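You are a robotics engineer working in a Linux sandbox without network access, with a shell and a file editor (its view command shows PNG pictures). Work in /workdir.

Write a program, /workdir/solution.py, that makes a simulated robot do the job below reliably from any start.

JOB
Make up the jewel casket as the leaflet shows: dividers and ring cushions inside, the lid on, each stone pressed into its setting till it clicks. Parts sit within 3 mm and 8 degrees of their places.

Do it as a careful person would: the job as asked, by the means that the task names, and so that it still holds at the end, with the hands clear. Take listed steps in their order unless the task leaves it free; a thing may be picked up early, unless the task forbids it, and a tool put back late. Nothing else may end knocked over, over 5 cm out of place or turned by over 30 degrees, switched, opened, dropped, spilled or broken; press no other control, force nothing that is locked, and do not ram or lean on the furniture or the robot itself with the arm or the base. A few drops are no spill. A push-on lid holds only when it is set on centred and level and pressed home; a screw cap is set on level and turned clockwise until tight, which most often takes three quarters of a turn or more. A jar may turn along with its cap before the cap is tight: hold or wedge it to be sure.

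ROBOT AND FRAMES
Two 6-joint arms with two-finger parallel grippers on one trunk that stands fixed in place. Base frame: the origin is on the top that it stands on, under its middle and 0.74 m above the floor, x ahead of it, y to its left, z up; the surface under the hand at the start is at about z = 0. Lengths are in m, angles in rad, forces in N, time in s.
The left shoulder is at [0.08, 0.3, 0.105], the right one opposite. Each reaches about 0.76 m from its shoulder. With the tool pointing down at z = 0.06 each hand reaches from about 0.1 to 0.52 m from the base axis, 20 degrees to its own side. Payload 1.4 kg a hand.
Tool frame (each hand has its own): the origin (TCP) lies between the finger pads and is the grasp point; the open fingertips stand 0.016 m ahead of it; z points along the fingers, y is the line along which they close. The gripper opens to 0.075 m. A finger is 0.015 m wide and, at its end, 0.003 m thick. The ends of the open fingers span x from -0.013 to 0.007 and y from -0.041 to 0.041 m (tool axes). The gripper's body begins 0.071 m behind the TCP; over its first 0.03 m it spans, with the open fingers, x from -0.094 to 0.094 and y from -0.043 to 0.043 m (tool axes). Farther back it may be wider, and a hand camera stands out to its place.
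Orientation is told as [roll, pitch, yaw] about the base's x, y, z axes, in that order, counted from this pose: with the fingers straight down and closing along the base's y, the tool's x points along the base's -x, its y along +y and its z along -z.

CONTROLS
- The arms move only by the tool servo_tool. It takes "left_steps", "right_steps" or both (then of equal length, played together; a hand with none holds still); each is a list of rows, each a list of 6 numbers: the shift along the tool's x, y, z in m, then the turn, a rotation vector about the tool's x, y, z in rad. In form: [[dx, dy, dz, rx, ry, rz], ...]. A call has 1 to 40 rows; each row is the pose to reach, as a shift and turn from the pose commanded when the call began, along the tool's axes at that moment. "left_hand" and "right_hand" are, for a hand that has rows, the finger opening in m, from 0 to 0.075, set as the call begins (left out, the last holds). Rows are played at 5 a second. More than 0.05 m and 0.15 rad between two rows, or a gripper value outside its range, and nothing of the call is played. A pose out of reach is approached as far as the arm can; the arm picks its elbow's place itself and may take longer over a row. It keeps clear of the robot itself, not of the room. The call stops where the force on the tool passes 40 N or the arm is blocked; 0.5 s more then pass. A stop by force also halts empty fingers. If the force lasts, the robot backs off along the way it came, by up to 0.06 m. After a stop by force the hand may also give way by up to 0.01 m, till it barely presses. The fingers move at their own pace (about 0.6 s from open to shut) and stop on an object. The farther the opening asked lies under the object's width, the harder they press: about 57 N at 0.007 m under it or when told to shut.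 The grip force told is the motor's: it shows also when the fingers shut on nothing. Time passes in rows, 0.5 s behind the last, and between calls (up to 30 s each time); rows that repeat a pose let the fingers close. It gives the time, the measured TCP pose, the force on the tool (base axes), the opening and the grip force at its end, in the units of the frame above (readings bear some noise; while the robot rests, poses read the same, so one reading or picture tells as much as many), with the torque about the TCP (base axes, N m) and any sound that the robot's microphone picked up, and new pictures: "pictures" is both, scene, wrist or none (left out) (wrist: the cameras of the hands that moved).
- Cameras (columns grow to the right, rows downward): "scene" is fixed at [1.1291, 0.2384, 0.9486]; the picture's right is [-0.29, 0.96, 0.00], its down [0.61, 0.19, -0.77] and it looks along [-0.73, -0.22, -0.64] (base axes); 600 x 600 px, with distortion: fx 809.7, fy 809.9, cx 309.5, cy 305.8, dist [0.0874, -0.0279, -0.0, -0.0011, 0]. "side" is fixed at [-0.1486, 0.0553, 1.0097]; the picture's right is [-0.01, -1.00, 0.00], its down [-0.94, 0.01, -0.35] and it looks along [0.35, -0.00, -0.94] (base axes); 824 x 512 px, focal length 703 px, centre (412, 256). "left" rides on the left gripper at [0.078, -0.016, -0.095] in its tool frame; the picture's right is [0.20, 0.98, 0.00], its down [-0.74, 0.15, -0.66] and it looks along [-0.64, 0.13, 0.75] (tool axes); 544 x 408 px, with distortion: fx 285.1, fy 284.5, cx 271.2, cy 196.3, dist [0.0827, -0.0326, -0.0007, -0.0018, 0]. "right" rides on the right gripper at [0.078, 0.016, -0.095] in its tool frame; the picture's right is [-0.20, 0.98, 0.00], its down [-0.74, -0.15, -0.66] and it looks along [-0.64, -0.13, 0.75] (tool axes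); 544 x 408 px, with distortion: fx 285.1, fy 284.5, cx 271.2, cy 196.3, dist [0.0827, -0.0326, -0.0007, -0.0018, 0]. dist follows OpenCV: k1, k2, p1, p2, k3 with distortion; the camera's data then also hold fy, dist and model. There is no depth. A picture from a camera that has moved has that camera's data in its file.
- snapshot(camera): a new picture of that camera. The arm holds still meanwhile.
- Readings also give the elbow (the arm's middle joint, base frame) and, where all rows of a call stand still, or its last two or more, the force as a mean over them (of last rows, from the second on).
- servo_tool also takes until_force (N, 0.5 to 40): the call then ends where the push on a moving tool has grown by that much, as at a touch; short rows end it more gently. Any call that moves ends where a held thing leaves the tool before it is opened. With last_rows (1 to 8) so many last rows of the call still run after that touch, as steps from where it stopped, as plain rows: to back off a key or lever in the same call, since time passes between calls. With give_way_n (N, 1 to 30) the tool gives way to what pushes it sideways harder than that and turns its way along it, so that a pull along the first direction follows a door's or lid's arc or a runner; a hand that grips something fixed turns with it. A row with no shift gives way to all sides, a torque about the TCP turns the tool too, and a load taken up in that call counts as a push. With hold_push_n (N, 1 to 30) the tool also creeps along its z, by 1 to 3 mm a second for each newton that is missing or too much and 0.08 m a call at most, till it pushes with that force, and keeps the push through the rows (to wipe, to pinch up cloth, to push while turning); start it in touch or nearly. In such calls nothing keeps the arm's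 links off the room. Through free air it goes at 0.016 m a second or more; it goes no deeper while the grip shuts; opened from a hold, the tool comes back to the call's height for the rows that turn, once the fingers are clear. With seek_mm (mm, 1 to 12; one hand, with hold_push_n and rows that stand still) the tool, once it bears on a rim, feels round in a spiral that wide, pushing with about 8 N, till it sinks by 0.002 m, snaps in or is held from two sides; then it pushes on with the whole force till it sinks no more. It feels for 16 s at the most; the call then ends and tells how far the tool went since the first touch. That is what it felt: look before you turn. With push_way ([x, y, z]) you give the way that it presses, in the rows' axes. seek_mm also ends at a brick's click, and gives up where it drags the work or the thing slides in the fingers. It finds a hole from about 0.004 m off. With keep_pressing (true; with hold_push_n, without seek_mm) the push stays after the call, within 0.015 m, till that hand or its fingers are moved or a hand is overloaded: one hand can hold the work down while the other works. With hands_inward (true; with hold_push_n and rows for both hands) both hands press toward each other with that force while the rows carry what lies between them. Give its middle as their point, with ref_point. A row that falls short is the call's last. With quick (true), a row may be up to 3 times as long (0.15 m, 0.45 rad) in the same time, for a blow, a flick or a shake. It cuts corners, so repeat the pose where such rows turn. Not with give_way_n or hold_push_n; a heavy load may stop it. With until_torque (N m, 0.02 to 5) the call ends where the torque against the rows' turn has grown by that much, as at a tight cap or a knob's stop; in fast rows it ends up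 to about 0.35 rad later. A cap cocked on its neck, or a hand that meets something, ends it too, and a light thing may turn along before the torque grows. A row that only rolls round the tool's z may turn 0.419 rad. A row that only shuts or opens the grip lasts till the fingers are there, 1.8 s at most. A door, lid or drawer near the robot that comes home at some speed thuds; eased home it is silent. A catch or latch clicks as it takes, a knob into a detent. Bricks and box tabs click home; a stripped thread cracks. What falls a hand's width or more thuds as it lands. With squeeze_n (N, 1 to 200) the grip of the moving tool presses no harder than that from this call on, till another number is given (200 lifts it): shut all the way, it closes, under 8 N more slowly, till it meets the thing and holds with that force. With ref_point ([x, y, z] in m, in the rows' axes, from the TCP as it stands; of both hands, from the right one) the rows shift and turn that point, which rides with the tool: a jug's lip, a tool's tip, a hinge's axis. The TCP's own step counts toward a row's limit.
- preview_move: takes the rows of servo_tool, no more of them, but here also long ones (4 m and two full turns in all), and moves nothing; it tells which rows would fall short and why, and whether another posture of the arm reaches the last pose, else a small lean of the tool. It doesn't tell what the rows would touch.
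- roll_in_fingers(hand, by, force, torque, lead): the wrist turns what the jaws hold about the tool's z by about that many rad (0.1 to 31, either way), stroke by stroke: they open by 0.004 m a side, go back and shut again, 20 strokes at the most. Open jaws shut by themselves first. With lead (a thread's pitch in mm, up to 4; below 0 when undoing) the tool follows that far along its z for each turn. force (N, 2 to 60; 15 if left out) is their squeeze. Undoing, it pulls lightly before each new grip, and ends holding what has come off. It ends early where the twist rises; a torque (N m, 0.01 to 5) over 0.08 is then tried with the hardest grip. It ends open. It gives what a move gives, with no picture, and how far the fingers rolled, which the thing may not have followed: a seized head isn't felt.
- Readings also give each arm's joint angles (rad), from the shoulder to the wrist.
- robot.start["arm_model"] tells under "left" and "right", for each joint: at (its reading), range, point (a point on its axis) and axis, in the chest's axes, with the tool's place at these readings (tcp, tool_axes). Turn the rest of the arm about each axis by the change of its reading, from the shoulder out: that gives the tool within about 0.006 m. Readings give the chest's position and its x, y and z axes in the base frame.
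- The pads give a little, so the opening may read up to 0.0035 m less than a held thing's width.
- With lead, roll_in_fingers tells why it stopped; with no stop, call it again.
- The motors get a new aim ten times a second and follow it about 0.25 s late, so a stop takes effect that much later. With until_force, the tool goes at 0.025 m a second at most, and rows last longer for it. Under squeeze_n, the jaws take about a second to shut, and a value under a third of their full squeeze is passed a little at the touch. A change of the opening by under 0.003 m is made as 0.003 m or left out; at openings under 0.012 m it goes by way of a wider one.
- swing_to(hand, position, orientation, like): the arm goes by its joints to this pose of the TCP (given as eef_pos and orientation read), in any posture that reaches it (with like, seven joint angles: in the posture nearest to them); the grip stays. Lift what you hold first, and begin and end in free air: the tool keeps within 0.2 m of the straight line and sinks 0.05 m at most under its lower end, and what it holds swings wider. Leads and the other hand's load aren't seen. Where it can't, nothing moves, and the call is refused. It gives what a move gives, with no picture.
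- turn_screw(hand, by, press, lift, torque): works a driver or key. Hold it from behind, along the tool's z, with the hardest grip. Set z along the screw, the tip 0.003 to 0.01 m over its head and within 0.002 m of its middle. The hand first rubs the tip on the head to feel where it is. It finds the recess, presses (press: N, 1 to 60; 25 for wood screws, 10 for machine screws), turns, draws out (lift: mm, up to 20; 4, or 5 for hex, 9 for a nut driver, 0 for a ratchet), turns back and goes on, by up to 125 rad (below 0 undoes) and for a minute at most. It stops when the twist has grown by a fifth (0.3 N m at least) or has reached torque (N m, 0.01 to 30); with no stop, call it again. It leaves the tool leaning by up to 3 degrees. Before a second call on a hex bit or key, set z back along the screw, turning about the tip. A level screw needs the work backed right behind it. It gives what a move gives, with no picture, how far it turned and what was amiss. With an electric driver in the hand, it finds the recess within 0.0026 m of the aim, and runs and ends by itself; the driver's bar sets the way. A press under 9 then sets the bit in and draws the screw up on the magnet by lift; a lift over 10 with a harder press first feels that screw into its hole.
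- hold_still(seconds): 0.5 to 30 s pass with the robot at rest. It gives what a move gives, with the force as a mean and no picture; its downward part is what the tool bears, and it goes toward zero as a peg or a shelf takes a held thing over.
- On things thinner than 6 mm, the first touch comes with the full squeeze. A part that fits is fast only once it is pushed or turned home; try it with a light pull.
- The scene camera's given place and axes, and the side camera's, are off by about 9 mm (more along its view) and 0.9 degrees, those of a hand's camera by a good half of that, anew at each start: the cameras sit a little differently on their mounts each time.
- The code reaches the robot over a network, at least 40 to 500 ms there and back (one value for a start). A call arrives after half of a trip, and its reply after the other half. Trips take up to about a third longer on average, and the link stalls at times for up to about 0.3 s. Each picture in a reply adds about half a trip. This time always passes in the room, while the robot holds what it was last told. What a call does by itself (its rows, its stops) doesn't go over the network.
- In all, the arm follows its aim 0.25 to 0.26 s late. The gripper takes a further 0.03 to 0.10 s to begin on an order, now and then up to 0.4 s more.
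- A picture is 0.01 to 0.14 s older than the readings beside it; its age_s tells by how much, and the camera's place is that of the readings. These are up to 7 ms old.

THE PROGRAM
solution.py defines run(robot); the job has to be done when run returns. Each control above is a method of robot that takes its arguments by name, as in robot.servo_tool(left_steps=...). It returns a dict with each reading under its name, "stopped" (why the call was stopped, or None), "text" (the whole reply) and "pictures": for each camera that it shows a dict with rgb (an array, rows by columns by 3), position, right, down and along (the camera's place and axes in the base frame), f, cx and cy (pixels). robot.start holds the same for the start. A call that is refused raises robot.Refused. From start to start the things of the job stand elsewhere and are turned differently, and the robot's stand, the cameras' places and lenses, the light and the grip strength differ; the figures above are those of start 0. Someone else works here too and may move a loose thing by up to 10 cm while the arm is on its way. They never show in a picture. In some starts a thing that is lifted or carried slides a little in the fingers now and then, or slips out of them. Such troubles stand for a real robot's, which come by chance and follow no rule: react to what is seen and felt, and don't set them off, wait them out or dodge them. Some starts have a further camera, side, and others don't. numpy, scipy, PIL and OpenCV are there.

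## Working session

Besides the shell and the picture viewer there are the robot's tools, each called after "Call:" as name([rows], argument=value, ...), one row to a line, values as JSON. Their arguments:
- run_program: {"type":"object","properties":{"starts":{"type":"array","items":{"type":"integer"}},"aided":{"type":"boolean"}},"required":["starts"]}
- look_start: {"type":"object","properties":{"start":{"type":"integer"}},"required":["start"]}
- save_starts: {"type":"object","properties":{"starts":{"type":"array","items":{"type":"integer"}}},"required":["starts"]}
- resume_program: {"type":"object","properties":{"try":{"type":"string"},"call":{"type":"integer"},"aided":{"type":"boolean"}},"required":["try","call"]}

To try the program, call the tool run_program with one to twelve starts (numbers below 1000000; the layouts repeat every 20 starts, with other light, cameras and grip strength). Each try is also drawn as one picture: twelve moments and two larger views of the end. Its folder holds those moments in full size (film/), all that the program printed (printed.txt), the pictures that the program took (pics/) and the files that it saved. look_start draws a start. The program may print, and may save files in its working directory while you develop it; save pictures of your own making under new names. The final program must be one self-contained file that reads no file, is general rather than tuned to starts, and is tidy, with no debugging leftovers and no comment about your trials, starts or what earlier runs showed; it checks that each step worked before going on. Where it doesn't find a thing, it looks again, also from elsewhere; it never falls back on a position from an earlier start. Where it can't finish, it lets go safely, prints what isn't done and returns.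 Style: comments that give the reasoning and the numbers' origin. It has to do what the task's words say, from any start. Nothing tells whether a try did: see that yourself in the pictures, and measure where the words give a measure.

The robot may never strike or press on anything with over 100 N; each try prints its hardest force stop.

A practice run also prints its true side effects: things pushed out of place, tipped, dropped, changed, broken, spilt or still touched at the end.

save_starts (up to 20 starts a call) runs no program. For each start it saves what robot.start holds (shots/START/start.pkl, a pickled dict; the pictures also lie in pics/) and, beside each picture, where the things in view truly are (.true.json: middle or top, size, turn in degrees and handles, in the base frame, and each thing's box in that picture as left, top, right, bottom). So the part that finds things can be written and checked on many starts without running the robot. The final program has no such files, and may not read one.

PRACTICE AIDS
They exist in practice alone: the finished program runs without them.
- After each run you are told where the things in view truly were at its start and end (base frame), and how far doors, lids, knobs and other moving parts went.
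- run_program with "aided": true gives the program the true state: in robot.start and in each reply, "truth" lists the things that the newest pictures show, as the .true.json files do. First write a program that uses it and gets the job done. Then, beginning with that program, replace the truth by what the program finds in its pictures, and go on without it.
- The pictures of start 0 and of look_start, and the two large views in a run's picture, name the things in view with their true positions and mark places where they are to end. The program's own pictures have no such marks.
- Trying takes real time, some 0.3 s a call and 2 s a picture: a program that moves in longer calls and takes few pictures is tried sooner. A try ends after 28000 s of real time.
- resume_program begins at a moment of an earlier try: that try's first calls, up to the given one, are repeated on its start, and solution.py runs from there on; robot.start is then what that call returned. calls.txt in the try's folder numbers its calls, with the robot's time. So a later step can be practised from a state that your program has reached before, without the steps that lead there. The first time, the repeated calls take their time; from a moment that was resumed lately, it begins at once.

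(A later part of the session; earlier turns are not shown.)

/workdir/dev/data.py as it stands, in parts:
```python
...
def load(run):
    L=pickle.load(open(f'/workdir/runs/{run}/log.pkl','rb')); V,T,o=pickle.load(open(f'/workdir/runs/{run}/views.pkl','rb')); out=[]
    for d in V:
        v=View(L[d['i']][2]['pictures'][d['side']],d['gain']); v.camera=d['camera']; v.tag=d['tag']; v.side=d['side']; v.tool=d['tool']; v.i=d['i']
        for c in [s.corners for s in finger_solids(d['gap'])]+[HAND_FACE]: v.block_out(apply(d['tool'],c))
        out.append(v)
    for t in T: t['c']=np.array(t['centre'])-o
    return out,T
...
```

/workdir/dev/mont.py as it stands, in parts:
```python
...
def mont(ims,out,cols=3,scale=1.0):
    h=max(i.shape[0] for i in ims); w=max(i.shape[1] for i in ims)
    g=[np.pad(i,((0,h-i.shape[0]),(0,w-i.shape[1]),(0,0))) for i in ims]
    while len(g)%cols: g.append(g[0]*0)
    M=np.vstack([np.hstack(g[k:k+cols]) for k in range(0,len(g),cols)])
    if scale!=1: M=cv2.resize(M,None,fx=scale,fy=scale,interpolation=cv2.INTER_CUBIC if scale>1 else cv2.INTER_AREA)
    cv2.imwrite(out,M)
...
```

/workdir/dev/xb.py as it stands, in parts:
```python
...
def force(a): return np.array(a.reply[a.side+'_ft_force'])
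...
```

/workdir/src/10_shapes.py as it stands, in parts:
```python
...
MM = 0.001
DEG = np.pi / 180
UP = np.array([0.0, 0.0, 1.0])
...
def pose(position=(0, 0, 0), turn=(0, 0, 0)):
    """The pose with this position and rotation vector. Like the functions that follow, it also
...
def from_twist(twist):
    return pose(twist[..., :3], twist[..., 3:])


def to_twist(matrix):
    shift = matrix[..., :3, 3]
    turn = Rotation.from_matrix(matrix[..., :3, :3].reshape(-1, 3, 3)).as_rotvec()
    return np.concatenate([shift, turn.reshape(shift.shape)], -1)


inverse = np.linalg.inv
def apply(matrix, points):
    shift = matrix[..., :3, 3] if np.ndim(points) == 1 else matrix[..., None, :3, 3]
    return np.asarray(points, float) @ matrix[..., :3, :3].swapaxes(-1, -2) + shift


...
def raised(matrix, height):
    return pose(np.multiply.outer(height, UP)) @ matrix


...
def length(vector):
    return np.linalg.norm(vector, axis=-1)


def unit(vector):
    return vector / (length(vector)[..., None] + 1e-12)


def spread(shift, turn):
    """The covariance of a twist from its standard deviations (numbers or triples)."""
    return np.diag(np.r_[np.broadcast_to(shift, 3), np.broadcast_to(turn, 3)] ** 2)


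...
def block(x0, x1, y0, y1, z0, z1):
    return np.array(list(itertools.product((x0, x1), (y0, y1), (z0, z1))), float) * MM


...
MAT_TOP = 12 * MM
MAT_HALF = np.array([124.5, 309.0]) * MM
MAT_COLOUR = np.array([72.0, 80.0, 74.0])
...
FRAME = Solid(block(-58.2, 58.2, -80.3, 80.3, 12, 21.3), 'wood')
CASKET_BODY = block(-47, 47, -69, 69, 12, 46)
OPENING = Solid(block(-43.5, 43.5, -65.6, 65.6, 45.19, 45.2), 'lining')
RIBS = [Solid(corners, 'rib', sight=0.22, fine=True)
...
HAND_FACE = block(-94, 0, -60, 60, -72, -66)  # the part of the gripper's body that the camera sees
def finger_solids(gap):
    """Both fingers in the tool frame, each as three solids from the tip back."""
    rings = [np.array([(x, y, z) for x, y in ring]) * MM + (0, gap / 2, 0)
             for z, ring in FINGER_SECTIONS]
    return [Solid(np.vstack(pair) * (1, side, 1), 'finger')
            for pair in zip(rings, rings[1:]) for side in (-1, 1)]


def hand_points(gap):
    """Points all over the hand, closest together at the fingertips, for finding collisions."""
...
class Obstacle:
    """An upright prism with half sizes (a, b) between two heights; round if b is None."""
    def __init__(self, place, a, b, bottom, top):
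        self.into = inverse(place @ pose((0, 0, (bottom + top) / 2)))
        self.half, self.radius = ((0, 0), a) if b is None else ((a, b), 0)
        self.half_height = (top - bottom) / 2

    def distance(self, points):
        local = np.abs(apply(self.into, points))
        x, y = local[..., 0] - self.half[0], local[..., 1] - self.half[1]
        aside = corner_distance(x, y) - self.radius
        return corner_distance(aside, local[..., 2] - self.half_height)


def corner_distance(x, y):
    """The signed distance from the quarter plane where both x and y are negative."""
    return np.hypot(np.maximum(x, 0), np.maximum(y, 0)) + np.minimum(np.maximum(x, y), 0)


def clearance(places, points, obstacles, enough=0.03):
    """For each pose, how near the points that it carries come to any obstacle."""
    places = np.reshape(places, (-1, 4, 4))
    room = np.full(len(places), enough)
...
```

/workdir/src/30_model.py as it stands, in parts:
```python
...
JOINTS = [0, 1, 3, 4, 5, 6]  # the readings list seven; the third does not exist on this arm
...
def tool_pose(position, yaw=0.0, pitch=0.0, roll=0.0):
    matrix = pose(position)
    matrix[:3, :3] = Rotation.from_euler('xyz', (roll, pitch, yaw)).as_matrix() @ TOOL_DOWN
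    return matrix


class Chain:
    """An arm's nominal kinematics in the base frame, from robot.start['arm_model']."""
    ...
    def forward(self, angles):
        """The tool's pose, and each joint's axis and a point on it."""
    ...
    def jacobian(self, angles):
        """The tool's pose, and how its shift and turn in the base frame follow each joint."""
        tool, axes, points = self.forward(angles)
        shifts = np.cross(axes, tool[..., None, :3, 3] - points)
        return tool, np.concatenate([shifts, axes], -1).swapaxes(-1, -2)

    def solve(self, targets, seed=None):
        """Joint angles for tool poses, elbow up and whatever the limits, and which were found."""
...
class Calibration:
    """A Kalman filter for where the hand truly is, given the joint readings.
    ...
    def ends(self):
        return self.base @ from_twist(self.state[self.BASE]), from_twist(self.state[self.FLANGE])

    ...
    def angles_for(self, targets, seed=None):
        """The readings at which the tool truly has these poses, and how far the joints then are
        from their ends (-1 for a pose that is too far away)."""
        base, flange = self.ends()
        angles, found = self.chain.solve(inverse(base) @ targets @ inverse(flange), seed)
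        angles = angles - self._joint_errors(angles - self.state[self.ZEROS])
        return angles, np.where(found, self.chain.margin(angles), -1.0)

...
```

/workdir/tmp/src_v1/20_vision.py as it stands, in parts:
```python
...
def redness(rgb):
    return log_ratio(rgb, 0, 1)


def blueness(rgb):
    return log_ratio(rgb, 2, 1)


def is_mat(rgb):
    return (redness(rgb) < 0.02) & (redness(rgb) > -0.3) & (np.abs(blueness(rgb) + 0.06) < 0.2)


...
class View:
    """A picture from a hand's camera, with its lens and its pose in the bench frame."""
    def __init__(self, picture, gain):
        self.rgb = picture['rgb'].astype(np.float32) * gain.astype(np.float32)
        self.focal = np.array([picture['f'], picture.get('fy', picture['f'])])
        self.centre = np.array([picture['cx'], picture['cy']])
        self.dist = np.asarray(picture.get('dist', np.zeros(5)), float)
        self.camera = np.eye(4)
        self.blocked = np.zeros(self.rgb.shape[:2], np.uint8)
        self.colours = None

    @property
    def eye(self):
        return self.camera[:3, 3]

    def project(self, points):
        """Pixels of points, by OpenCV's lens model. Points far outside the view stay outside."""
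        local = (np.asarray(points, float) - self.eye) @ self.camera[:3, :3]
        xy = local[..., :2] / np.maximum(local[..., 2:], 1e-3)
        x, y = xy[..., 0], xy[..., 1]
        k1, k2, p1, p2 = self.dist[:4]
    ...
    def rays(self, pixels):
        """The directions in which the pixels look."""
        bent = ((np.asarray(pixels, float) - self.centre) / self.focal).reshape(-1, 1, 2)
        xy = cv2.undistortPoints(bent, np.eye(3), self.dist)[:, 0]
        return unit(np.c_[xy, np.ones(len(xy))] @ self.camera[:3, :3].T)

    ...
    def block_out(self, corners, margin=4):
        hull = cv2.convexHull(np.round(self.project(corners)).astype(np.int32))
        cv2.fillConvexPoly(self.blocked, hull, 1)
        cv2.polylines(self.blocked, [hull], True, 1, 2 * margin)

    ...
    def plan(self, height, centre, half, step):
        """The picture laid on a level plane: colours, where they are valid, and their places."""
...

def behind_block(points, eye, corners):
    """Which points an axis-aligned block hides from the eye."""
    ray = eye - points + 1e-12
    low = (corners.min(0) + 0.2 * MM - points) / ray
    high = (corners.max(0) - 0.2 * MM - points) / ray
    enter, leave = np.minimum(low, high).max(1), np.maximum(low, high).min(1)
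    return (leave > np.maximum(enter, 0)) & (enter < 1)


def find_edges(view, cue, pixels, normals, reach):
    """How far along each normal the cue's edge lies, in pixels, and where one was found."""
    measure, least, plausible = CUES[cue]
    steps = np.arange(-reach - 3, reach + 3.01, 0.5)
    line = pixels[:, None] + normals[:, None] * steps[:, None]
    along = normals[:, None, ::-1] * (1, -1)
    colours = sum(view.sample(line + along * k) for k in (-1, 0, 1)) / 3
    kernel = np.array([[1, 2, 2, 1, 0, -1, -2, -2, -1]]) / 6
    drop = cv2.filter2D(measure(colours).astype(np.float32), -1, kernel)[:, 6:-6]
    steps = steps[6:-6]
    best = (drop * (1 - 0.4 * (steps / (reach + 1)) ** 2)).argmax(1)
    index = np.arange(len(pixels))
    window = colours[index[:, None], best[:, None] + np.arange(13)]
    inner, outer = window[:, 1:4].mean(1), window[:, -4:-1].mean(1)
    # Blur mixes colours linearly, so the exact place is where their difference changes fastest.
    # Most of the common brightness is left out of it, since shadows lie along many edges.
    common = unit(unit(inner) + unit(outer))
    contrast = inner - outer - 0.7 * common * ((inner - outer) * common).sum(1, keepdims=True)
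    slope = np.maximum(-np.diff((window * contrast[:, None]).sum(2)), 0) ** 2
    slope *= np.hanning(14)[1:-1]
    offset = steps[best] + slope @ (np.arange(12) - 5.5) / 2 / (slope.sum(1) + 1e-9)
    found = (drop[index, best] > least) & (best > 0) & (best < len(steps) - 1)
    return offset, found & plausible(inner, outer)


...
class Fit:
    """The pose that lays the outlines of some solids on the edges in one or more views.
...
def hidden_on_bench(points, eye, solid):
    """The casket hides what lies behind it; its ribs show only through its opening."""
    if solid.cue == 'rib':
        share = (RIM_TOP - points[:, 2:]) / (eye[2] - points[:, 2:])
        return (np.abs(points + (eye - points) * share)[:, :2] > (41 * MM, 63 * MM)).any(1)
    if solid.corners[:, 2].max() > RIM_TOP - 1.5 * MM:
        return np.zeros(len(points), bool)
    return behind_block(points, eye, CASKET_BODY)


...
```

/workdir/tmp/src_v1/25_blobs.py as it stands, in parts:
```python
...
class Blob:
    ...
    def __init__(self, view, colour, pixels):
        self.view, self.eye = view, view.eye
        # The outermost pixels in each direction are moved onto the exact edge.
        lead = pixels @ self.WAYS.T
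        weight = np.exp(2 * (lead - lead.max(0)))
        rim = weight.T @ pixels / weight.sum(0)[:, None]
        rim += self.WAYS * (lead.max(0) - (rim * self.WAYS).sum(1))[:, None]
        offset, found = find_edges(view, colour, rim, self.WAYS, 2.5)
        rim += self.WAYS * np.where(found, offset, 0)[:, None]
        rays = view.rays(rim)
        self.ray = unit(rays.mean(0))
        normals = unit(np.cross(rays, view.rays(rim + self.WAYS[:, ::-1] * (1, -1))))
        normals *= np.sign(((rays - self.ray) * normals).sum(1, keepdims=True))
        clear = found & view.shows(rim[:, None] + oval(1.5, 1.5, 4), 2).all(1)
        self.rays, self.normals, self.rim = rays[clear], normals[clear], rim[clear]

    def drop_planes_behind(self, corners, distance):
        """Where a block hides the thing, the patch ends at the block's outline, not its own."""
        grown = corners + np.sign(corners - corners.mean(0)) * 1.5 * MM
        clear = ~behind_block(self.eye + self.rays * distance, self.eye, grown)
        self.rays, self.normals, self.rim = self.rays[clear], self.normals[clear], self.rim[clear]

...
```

View /workdir/tmp/m.png

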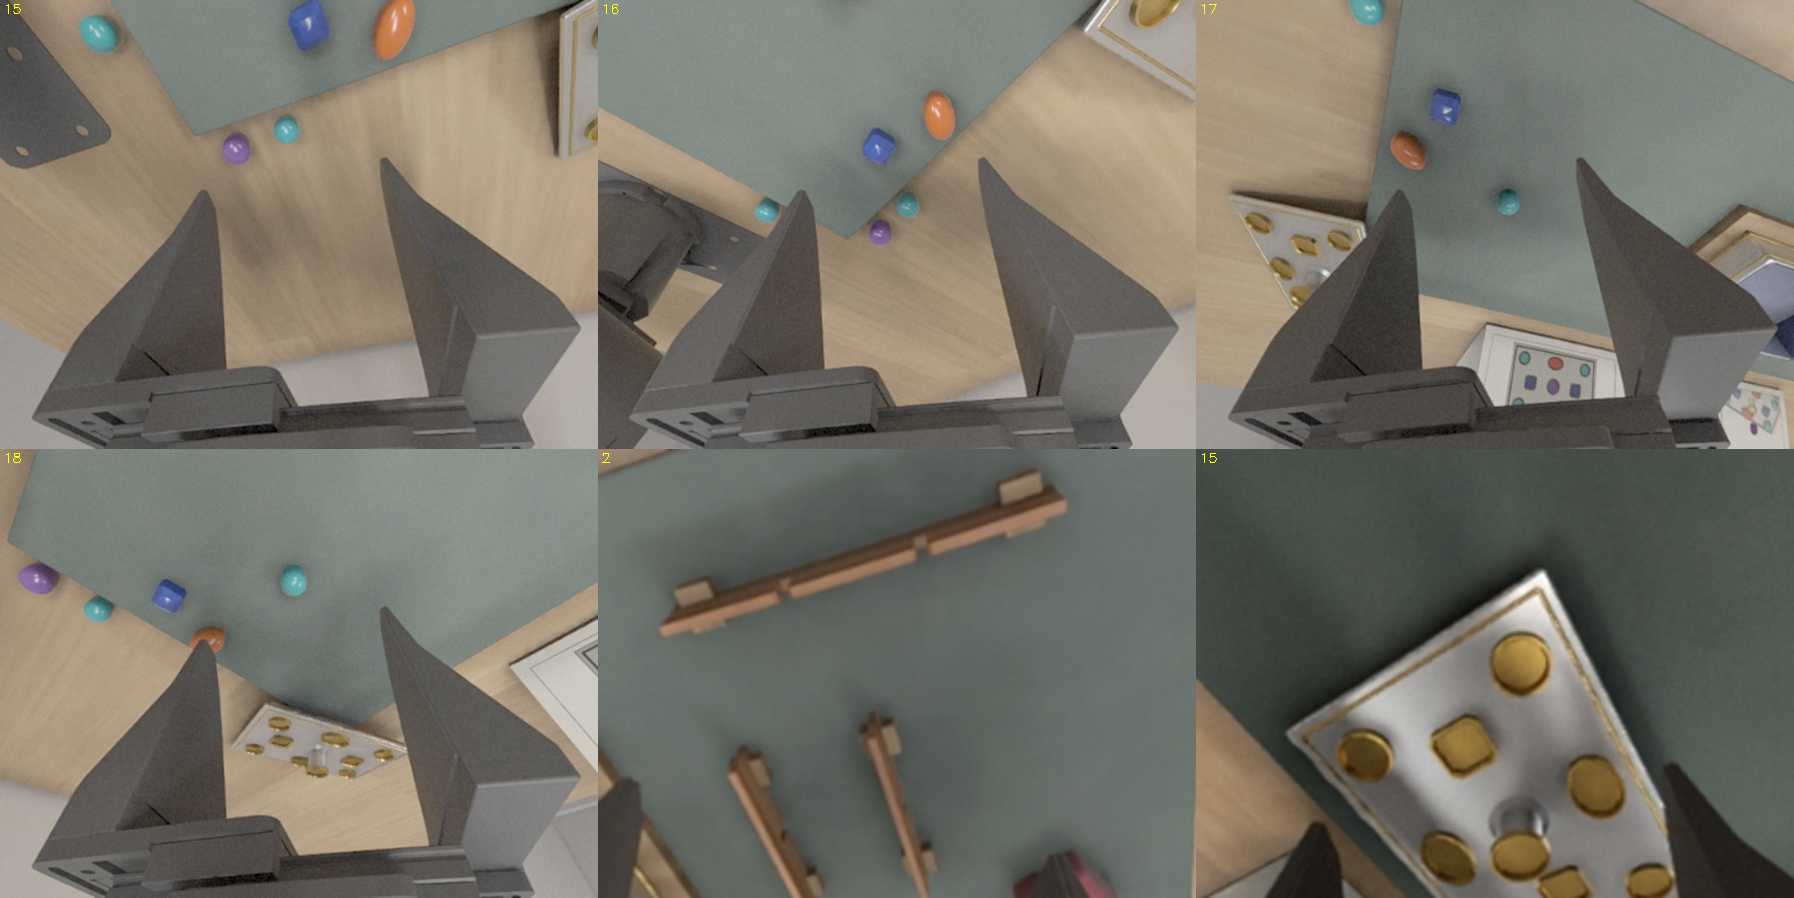

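```bash
cd /workdir; cat > src/40_arm.py <<'EOF'


# ---------------------------------------------------------------- moving an arm

WIDE_OPEN = 0.075
TRAVEL_HEIGHT = 0.115  # the fingertips then pass 2 cm over a stone on the knob of the closed lid
LIMIT_MARGIN = 0.025  # rad kept from a joint's end, so that small corrections remain possible
STIFFNESS = np.array([80, 80, 80, 10, 10, 10.0])  # N m per rad, from each joint's give under load
STEP = 2.5 * MM  # a little more than the joints' friction swallows
MOST_LAG = np.r_[3 * MM, 3 * MM, 2.5 * MM, np.full(3, 1.2 * DEG)]  # about 1.5 N and 0.2 N m


class Trouble(Exception):
    """A step did not work out; the text says what was seen or felt."""


def between(start, end, share):
    """The pose at this share of the straight way from one pose to another."""
    return start @ from_twist(np.multiply.outer(share, to_twist(inverse(start) @ end)))


class Arm:
    """One arm with its hand and camera. Its poses are the true ones, in the bench frame."""

    def __init__(self, robot, side):
        self.robot, self.side = robot, side
        self.chain = Chain(robot.start['arm_model'][side], np.array(robot.start['chest position']))
        self.calibration = Calibration(self.chain)
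        self.reply = robot.start
        self.angles = self._read_angles()
        self.aim = self.angles  # where the arm would be if nothing held it back
        self.thrust = np.zeros(6)  # the part of the aim that is meant as a push
        self.heard = ''
        self.load = None  # the part in the fingers
        picture = robot.start['pictures'][side]
        axes = np.column_stack([picture[key] for key in ('right', 'down', 'along')])
        camera = pose(picture['position'], Rotation.from_matrix(axes).as_rotvec())
        self.mount = inverse(self.chain.forward(self.angles)[0]) @ camera
        self.mount_doubt = spread(np.array([4, 4, 8]) * MM, 0.35 * DEG)
        self.mount_views = []
        self.gain = np.ones(3)
        self.placed = False  # whether it knows where the bench is

    def _read_angles(self):
        """The joint angles behind the read pose, which has more digits than they have."""
        roll, pitch, yaw = self.reply[self.side + '_orientation']
        rough = np.array(self.reply[self.side + '_joint angles'])[JOINTS]
        read = tool_pose(self.reply[self.side + '_eef_pos'], yaw, pitch, roll)
        exact, found = self.chain.solve(read, rough)
        return exact if found else rough

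    @property
    def tool(self):
        return self.calibration.tool(self.angles)

    @property
    def gap(self):
        return self.reply[self.side + '_finger_gap']

    @property
    def foot(self):
        """Where the arm's first axis stands."""
        return apply(self.calibration.ends()[0], self.chain.points[0]) * (1, 1, 0)

    # ------------------------------------------------------------ postures

    def margins(self, tools):
        return self.calibration.angles_for(tools)[1]

    def posture(self, target, margin=LIMIT_MARGIN):
        """Readings for a pose, or for the nearest with the same TCP. The wrist's pitch ends at
        88 degrees, so high or far away the fingers have to point outward."""
        axis = unit(np.cross(target[:3, 3] - self.foot, UP))
        leans = np.arange(0, 70, 2)[:, None] * DEG
        leaning = pose(target[:3, 3], axis * leans) @ pose(-target[:3, 3]) @ target
        angles, margins = self.calibration.angles_for(leaning)
        angles[:, 5] = np.clip(angles[:, 5], *(self.chain.limits[5] + (0.03, -0.03)))
        usable = (margins != -1) & (self.chain.margin(angles) > margin)
        if not usable.any():
            raise Trouble(f'the {self.side} arm cannot reach that far')
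        return angles[usable.argmax()]

    def aim_at(self, point, distance, roll=0.0):
        """Readings that point the fingers at a point from this far, as upright as possible, or
        None. The camera's clearest view is of what lies that way."""
        outward = point - self.foot
        leans = np.arange(0, 55, 5)[:, None] * DEG
        tools = (pose(point, unit(np.cross(outward, UP)) * leans)
                 @ tool_pose(UP * distance, np.arctan2(outward[1], outward[0]) + roll))
        angles, margins = self.calibration.angles_for(tools)
        usable = (margins > LIMIT_MARGIN) & (tools[:, 2, 3] > TRAVEL_HEIGHT - 5 * MM)
        return angles[usable.argmax()] if usable.any() else None

    def _joint_steps(self, start, end, stride):
        """Even steps between two postures, short enough for servo_tool's 0.05 m and 0.15 rad."""
        probes = self.chain.forward(np.linspace(start, end, 9))[0]
        moves = to_twist(inverse(probes[:-1]) @ probes[1:])
        count = 8 * max(length(moves[:, :3]).max() / stride, length(moves[:, 3:]).max() / 0.13)
        return list(np.linspace(start, end, int(count) + 2)[1:])

    def _route(self, stations):
        """Readings that lead by the joints through some postures without sagging on the way."""
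        path = [self.angles]
        for station in stations:
            for step in self._joint_steps(path[-1], station, 0.1):
                place = self.calibration.tool(step)
                sagging = TRAVEL_HEIGHT - 5 * MM - place[2, 3]
                lifted = self.posture(raised(place, sagging)) if sagging > 0 else step
                path += self._joint_steps(path[-1], lifted, 0.035)
        return path[1:]

    # ------------------------------------------------------------ calls to the robot

    def send(self, rows, gap=None, **options):
        """One call of servo_tool."""
        options[self.side + '_steps'] = np.asarray(rows, float).tolist()
        if gap is not None:
            options[self.side + '_hand'] = float(np.clip(gap, 0, WIDE_OPEN))
        self.reply = self.robot.servo_tool(**options)
        angles = self._read_angles()
        self.calibration.travel(angles - self.angles)
        self.angles = angles
        self.heard += str(self.reply.get('heard') or '')
        if self.reply['stopped']:  # the robot then takes the measured pose as its command
            self.aim, self.thrust = self.angles, np.zeros(6)
            raise Trouble(f'the {self.side} arm was {self.reply["stopped"]}')

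    def set_gap(self, gap, **options):
        """The fingers take up to 1 s from open to shut, and start up to 0.5 s late."""
        self.send(np.zeros((3 + int(abs(self.gap - gap) / 0.015), 6)), gap, **options)

    def _follow(self, path, **options):
        """Plays a list of joint readings. Rows count from the last command."""
        for first in range(0, len(path), 20):
            steps = np.array(path[first:first + 20])
            origin = inverse(self.chain.forward(self.aim)[0])
            self.send(to_twist(origin @ self.chain.forward(steps)[0]), **options)
            self.aim = steps[-1]

    def _fly(self, path, **options):
        """In free air the rows are counted from the read pose, which cancels the sag so far."""
        self.aim, self.thrust = self.angles + self.thrust, np.zeros(6)
        self._follow(path, **options)

    # ------------------------------------------------------------ through free air

    def move(self, target, stride=0.015, **options):
        """Goes straight to a pose, with the fingers leaning where the reach requires it."""
        start, path = self.tool, [self.angles]
        count = int(length(target[:3, 3] - start[:3, 3]) / stride) + 1
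        for place in between(start, target, np.arange(1, count + 1) / count):
            path += self._joint_steps(path[-1], self.posture(place, 0.003), 1.3 * stride)
        self._fly(path[1:], **options)

    def rise(self):
        missing = TRAVEL_HEIGHT - self.tool[2, 3]
        if missing > 4 * MM:
            self.move(raised(self.tool, missing), stride=0.02)

    def swing(self, angles, obstacles, **options):
        """Goes to a posture above all that lies on the bench. The joints' own way is an arc; if
        that comes near something tall, the hand goes by a point nearer to the shoulder."""
        self.rise()
        hand = hand_points(WIDE_OPEN)
        halfway = self.calibration.tool((self.angles + angles) / 2)
        inward = unit((self.foot - halfway[:3, 3]) * (1, 1, 0))
        routes = []
        for detour in (0, 0.04, 0.08, -0.05):
            via = [self.posture(pose(inward * detour + UP * 0.02) @ halfway)] if detour else []
            path = self._route(via + [angles])
            room = clearance(self.calibration.tool(np.array(path)), hand, obstacles)
            routes.append((room.min(), path))
            if room.min() > min(0.015, room[0], room[-1]) - MM:
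                break
        self._fly(max(routes, key=lambda route: route[0])[1], **options)

    def travel(self, target, obstacles, **options):
        """Goes to a pose from straight above."""
        above = raised(target, max(TRAVEL_HEIGHT - target[2, 3], 0))
        self.swing(self.posture(above), obstacles, **options)
        self.move(target, stride=0.02)

    # ------------------------------------------------------------ in and near touch

    def creep(self, target, force=0.0):
        """A small, exact move that is safe in touch, with a downward push in N.

        Friction leaves the arm short of its aim, so that lag is added to the next aim; but only
        up to a limit, lest the push on whatever blocks the way add up. The push itself comes
        from aiming each joint as far ahead as its stiffness needs for its share of the force.
        """
        slope = self.chain.jacobian(self.angles)[1]
        lag = np.clip(slope @ (self.aim - self.thrust - self.angles), -MOST_LAG, MOST_LAG)
        angles, margin = self.calibration.angles_for(target, self.angles)
        if margin < -0.03:
            raise Trouble(f'the {self.side} arm cannot reach that far')
        self.thrust = -force * slope[2] / STIFFNESS
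        aim = angles + np.linalg.solve(slope, lag) + self.thrust
        self._follow(self._joint_steps(self.aim, aim, 0.012) + [aim])

    def ease(self):
        """Takes every push back; else the hand would spring as soon as the fingers open."""
        path = self._joint_steps(self.aim, self.angles, 0.012)
        self.thrust = np.zeros(6)
        self._follow(path)

    def lower(self, target, feel=()):
        """Goes down to a pose in small steps. As no joint reverses on the way, the tool keeps
        within 0.3 mm of the line. Where it comes to bear on something, it rubs toward each of
        the given shifts in turn until it sinks again. Gives the height that is left."""
        shifts, aside, stalls = iter(feel), np.zeros(3), 0
        for _ in range(80):
            left = self.tool[2, 3] - target[2, 3]
            if left < 0.5 * MM:
                break
            self.creep(pose(aside + UP * max(left - STEP, 0)) @ target, min(stalls, 1))
            sunk = left - (self.tool[2, 3] - target[2, 3])
            note('      lower', self, target, left=round(left * 1e3, 1), sunk=round(sunk * 1e3, 1), aside=aside * 1e3)  #D
            stalls = 0 if sunk > min(0.7 * MM, left / 2) else stalls + 1
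            if sunk > 1.2 * MM and aside.any():
                aside = (self.tool[:3, 3] - target[:3, 3]) * (1, 1, 0)
            if stalls >= 2 and left < 1.5 * MM:
                break
            if stalls >= 3 and stalls % 2:
                aside = next(shifts, None)
                if aside is None:
                    break
        return self.tool[2, 3] - target[2, 3]

    # ------------------------------------------------------------ the camera

    def _view(self, picture, tool, gap):
        view = View(picture, self.gain)
        view.camera = tool @ self.mount
        for corners in [solid.corners for solid in finger_solids(gap)] + [HAND_FACE]:
            view.block_out(apply(tool, corners))
        return view

    def picture(self):
        """A view from the hand's camera, posed as the calibration expects."""
        self.send(np.zeros((1, 6)), pictures='wrist')
        view = self._view(self.reply['pictures'][self.side], self.tool, self.gap)
        self._calibrate_mount(view)
        return view

    def blank_view(self):
        """The geometry of a view with open fingers, in the tool frame, for planning."""
        return self._view(self.robot.start['pictures'][self.side], np.eye(4), WIDE_OPEN)

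    def _calibrate_mount(self, view):
        """The camera sits some millimetres off its stated place; the empty fingers show where.
        A few views at different openings fix it to about 0.1 mm."""
        opening = round(self.gap, 2)
        if self.load is not None or self.gap < 0.01 or self.mount_views.count(opening) >= 3:
            return
        in_hand = copy.copy(view)
        in_hand.camera, in_hand.blocked = self.mount, np.zeros_like(view.blocked)
        fit = Fit([in_hand], finger_solids(self.gap), np.eye(4), self.mount_doubt,
                  (6, 3, 2) if self.mount_views else (30, 20, 12, 6, 3, 2), hidden_on_fingers)
        if fit.share > 0.35:
            self.mount, self.mount_doubt = inverse(fit.place) @ self.mount, fit.covariance
            self.mount_views.append(opening)
            view.camera = self.tool @ self.mount
            view.blocked = self._view(self.reply['pictures'][self.side], self.tool, self.gap).blocked

    def balance_colours(self, view):
        """Scales the colour channels so that the mat always looks the same, whatever the light."""
        colours, valid, points = view.plan(MAT_TOP, (0, 0), MAT_HALF - 0.01, 4 * MM)
        valid &= (np.abs(points[..., :2]) > (0.065, 0.09)).any(-1) & is_mat(colours)
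        if valid.sum() > 100:
            change = MAT_COLOUR / np.median(colours[valid], axis=0)
            self.gain = self.gain * change
            view.rgb *= change.astype(np.float32)
EOF
python3 - <<'EOF'
s=open('/workdir/src/10_shapes.py').read()
s=s.replace('''        self.half_height = (top - bottom) / 2

''','''        self.half_height = (top - bottom) / 2
        self.top = apply(place, (0, 0, top))[2]

''').replace('''        return corner_distance(aside, local[..., 2] - self.half_height)
''','''        return corner_distance(aside, local[..., 2] - self.half_height)

    def hides(self, points, eye, margin=-0.2 * MM):
        """Which points lie behind it, taken as a box and grown by the margin."""
        half = np.r_[np.add(self.half, self.radius), self.half_height] + margin
        start = apply(self.into, points)
        ray = apply(self.into, eye) - start + 1e-12
        low, high = (-half - start) / ray, (half - start) / ray
        enter, leave = np.minimum(low, high).max(-1), np.maximum(low, high).min(-1)
        return (leave > np.maximum(enter, 0)) & (enter < 1)
''').replace("CASKET_BODY = block(-47, 47, -69, 69, 12, 46)\n","")
s=s.replace('''def corner_distance(x, y):''','''def box(place, a, b, bottom, top):
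    """An obstacle with its sizes in mm."""
    return Obstacle(place, a * MM, b and b * MM, bottom * MM, top * MM)


CASKET_BOX = box(np.eye(4), 47, 69, 12, 46)


def corner_distance(x, y):''')
open('/workdir/src/10_shapes.py','w').write(s)
s=open('/workdir/src/20_vision.py').read()
a=s.index("def behind_block"); b=s.index("def find_edges")
s=s[:a]+s[b:]
s=s.replace("behind_block(points, eye, CASKET_BODY)","CASKET_BOX.hides(points, eye)").replace("        self.colours = None\n","")
open('/workdir/src/20_vision.py','w').write(s)
s=open('/workdir/src/25_blobs.py').read()
a=s.index("    def drop_planes_behind"); b=s.index("    @property\n    def whole")
s=s[:a]+'''    def drop_hidden_planes(self, middle, obstacles):
        """Where something stands before the thing, the patch ends at that outline instead."""
        points = self.eye + self.rays * length(middle - self.eye)
        clear = np.ones(len(points), bool)
        for obstacle in obstacles:
            if obstacle.top > middle[2]:
                clear &= ~obstacle.hides(points, self.eye, 1.5 * MM)
        self.rays, self.normals = self.rays[clear], self.normals[clear]

    def miss(self, point):
        """How far the patch's middle lies beside a point."""
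        return length(np.cross(point - self.eye, self.ray))

'''+s[b:]
s=s.replace("self.rays, self.normals, self.rim = rays[clear], normals[clear], rim[clear]","self.rays, self.normals = rays[clear], normals[clear]")
open('/workdir/src/25_blobs.py','w').write(s)
EOF
cat > tmp/k.py <<'EOF'
# lid + divider + leaflet spotting test
exec(open('/workdir/dev/data.py').read())
V,T=load(sys.argv[1]); ims=[]
for v in V[:11]:
    c,ok,p=v.plan(.021,(0,0),(.25,.45),.002)
    g=np.clip((-blueness(c)-.9*redness(c)-.1)/.3,0,1)*ok; d=(redness(c)>.15)&(blueness(c)<-.15)&ok
    ims.append(np.dstack([d*120,g*255,g*255+d*0]).astype('uint8')+(ok*20).astype('uint8')[...,None]*(g<.9)[...,None])
mont(ims,'tmp/m.png',4)
EOF
mv src/60_bench.py tmp/60_bench_v1.py; python3 tmp/k.py 010_start5
```

```text
(no output)
```

View /workdir/tmp/m.png

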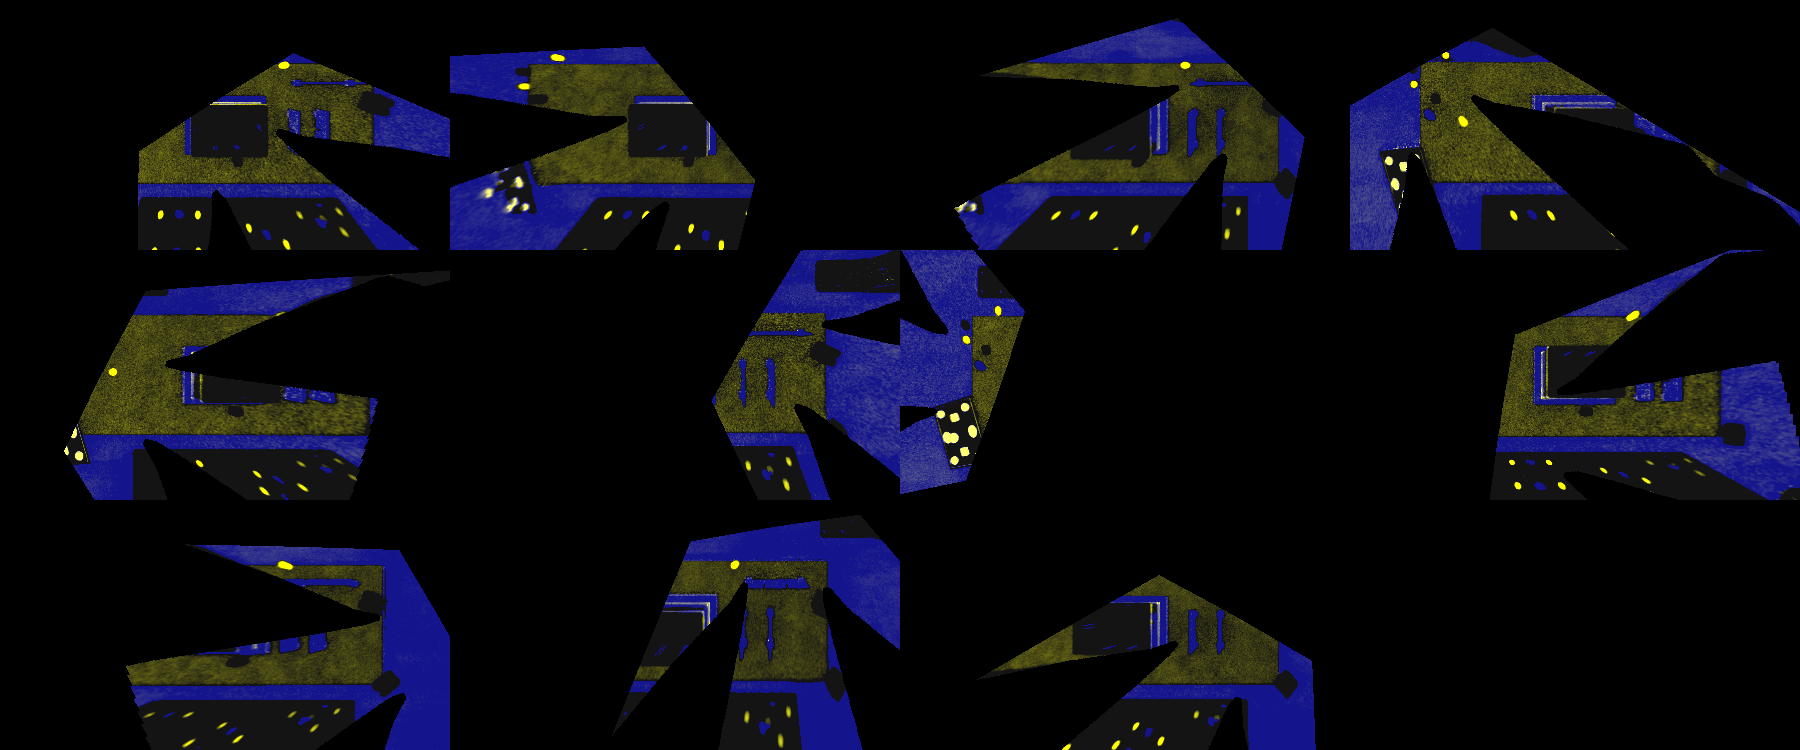

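```bash
cd /workdir; ls; ls src dev tmp runs | head -150
```

```text
__pycache__
dev
pics
runs
shots
solution.py
src
start0
tmp
dev:
ba.py
build.sh
common.py
data.py
e1.py
edge.py
err2.py
errm.py
explib.py
fing.py
fric.py
geo.py
kin0.py
logtail.py
mont.py
pics.py
poses.py
x.py
x1.py
x2.py
x3.py
xb.py

runs:
002_start2
003_start0
004_start0
005_start10
005_start15
005_start3
005_start4
005_start5
006_start3
007_start0
008_start8
009_start0
009_start10
009_start12
009_start4
010_start15
010_start19
010_start2
010_start5
010_start6
010_start7

src:
10_shapes.py
20_vision.py
25_blobs.py
30_model.py
40_arm.py

tmp:
60_bench_v1.py
a.py
b.py
ba0.pkl
c.py
d.py
e.py
f.py
g.py
h.py
i.py
init0.pkl
j.py
k.py
m.png
m2.png
obs.pkl
poses.pkl
s.py
scene0.png
scene12.png
scene18.png
scene6.png
side0.png
side12.png
side16.png
side4.png
side8.png
src_v1
```

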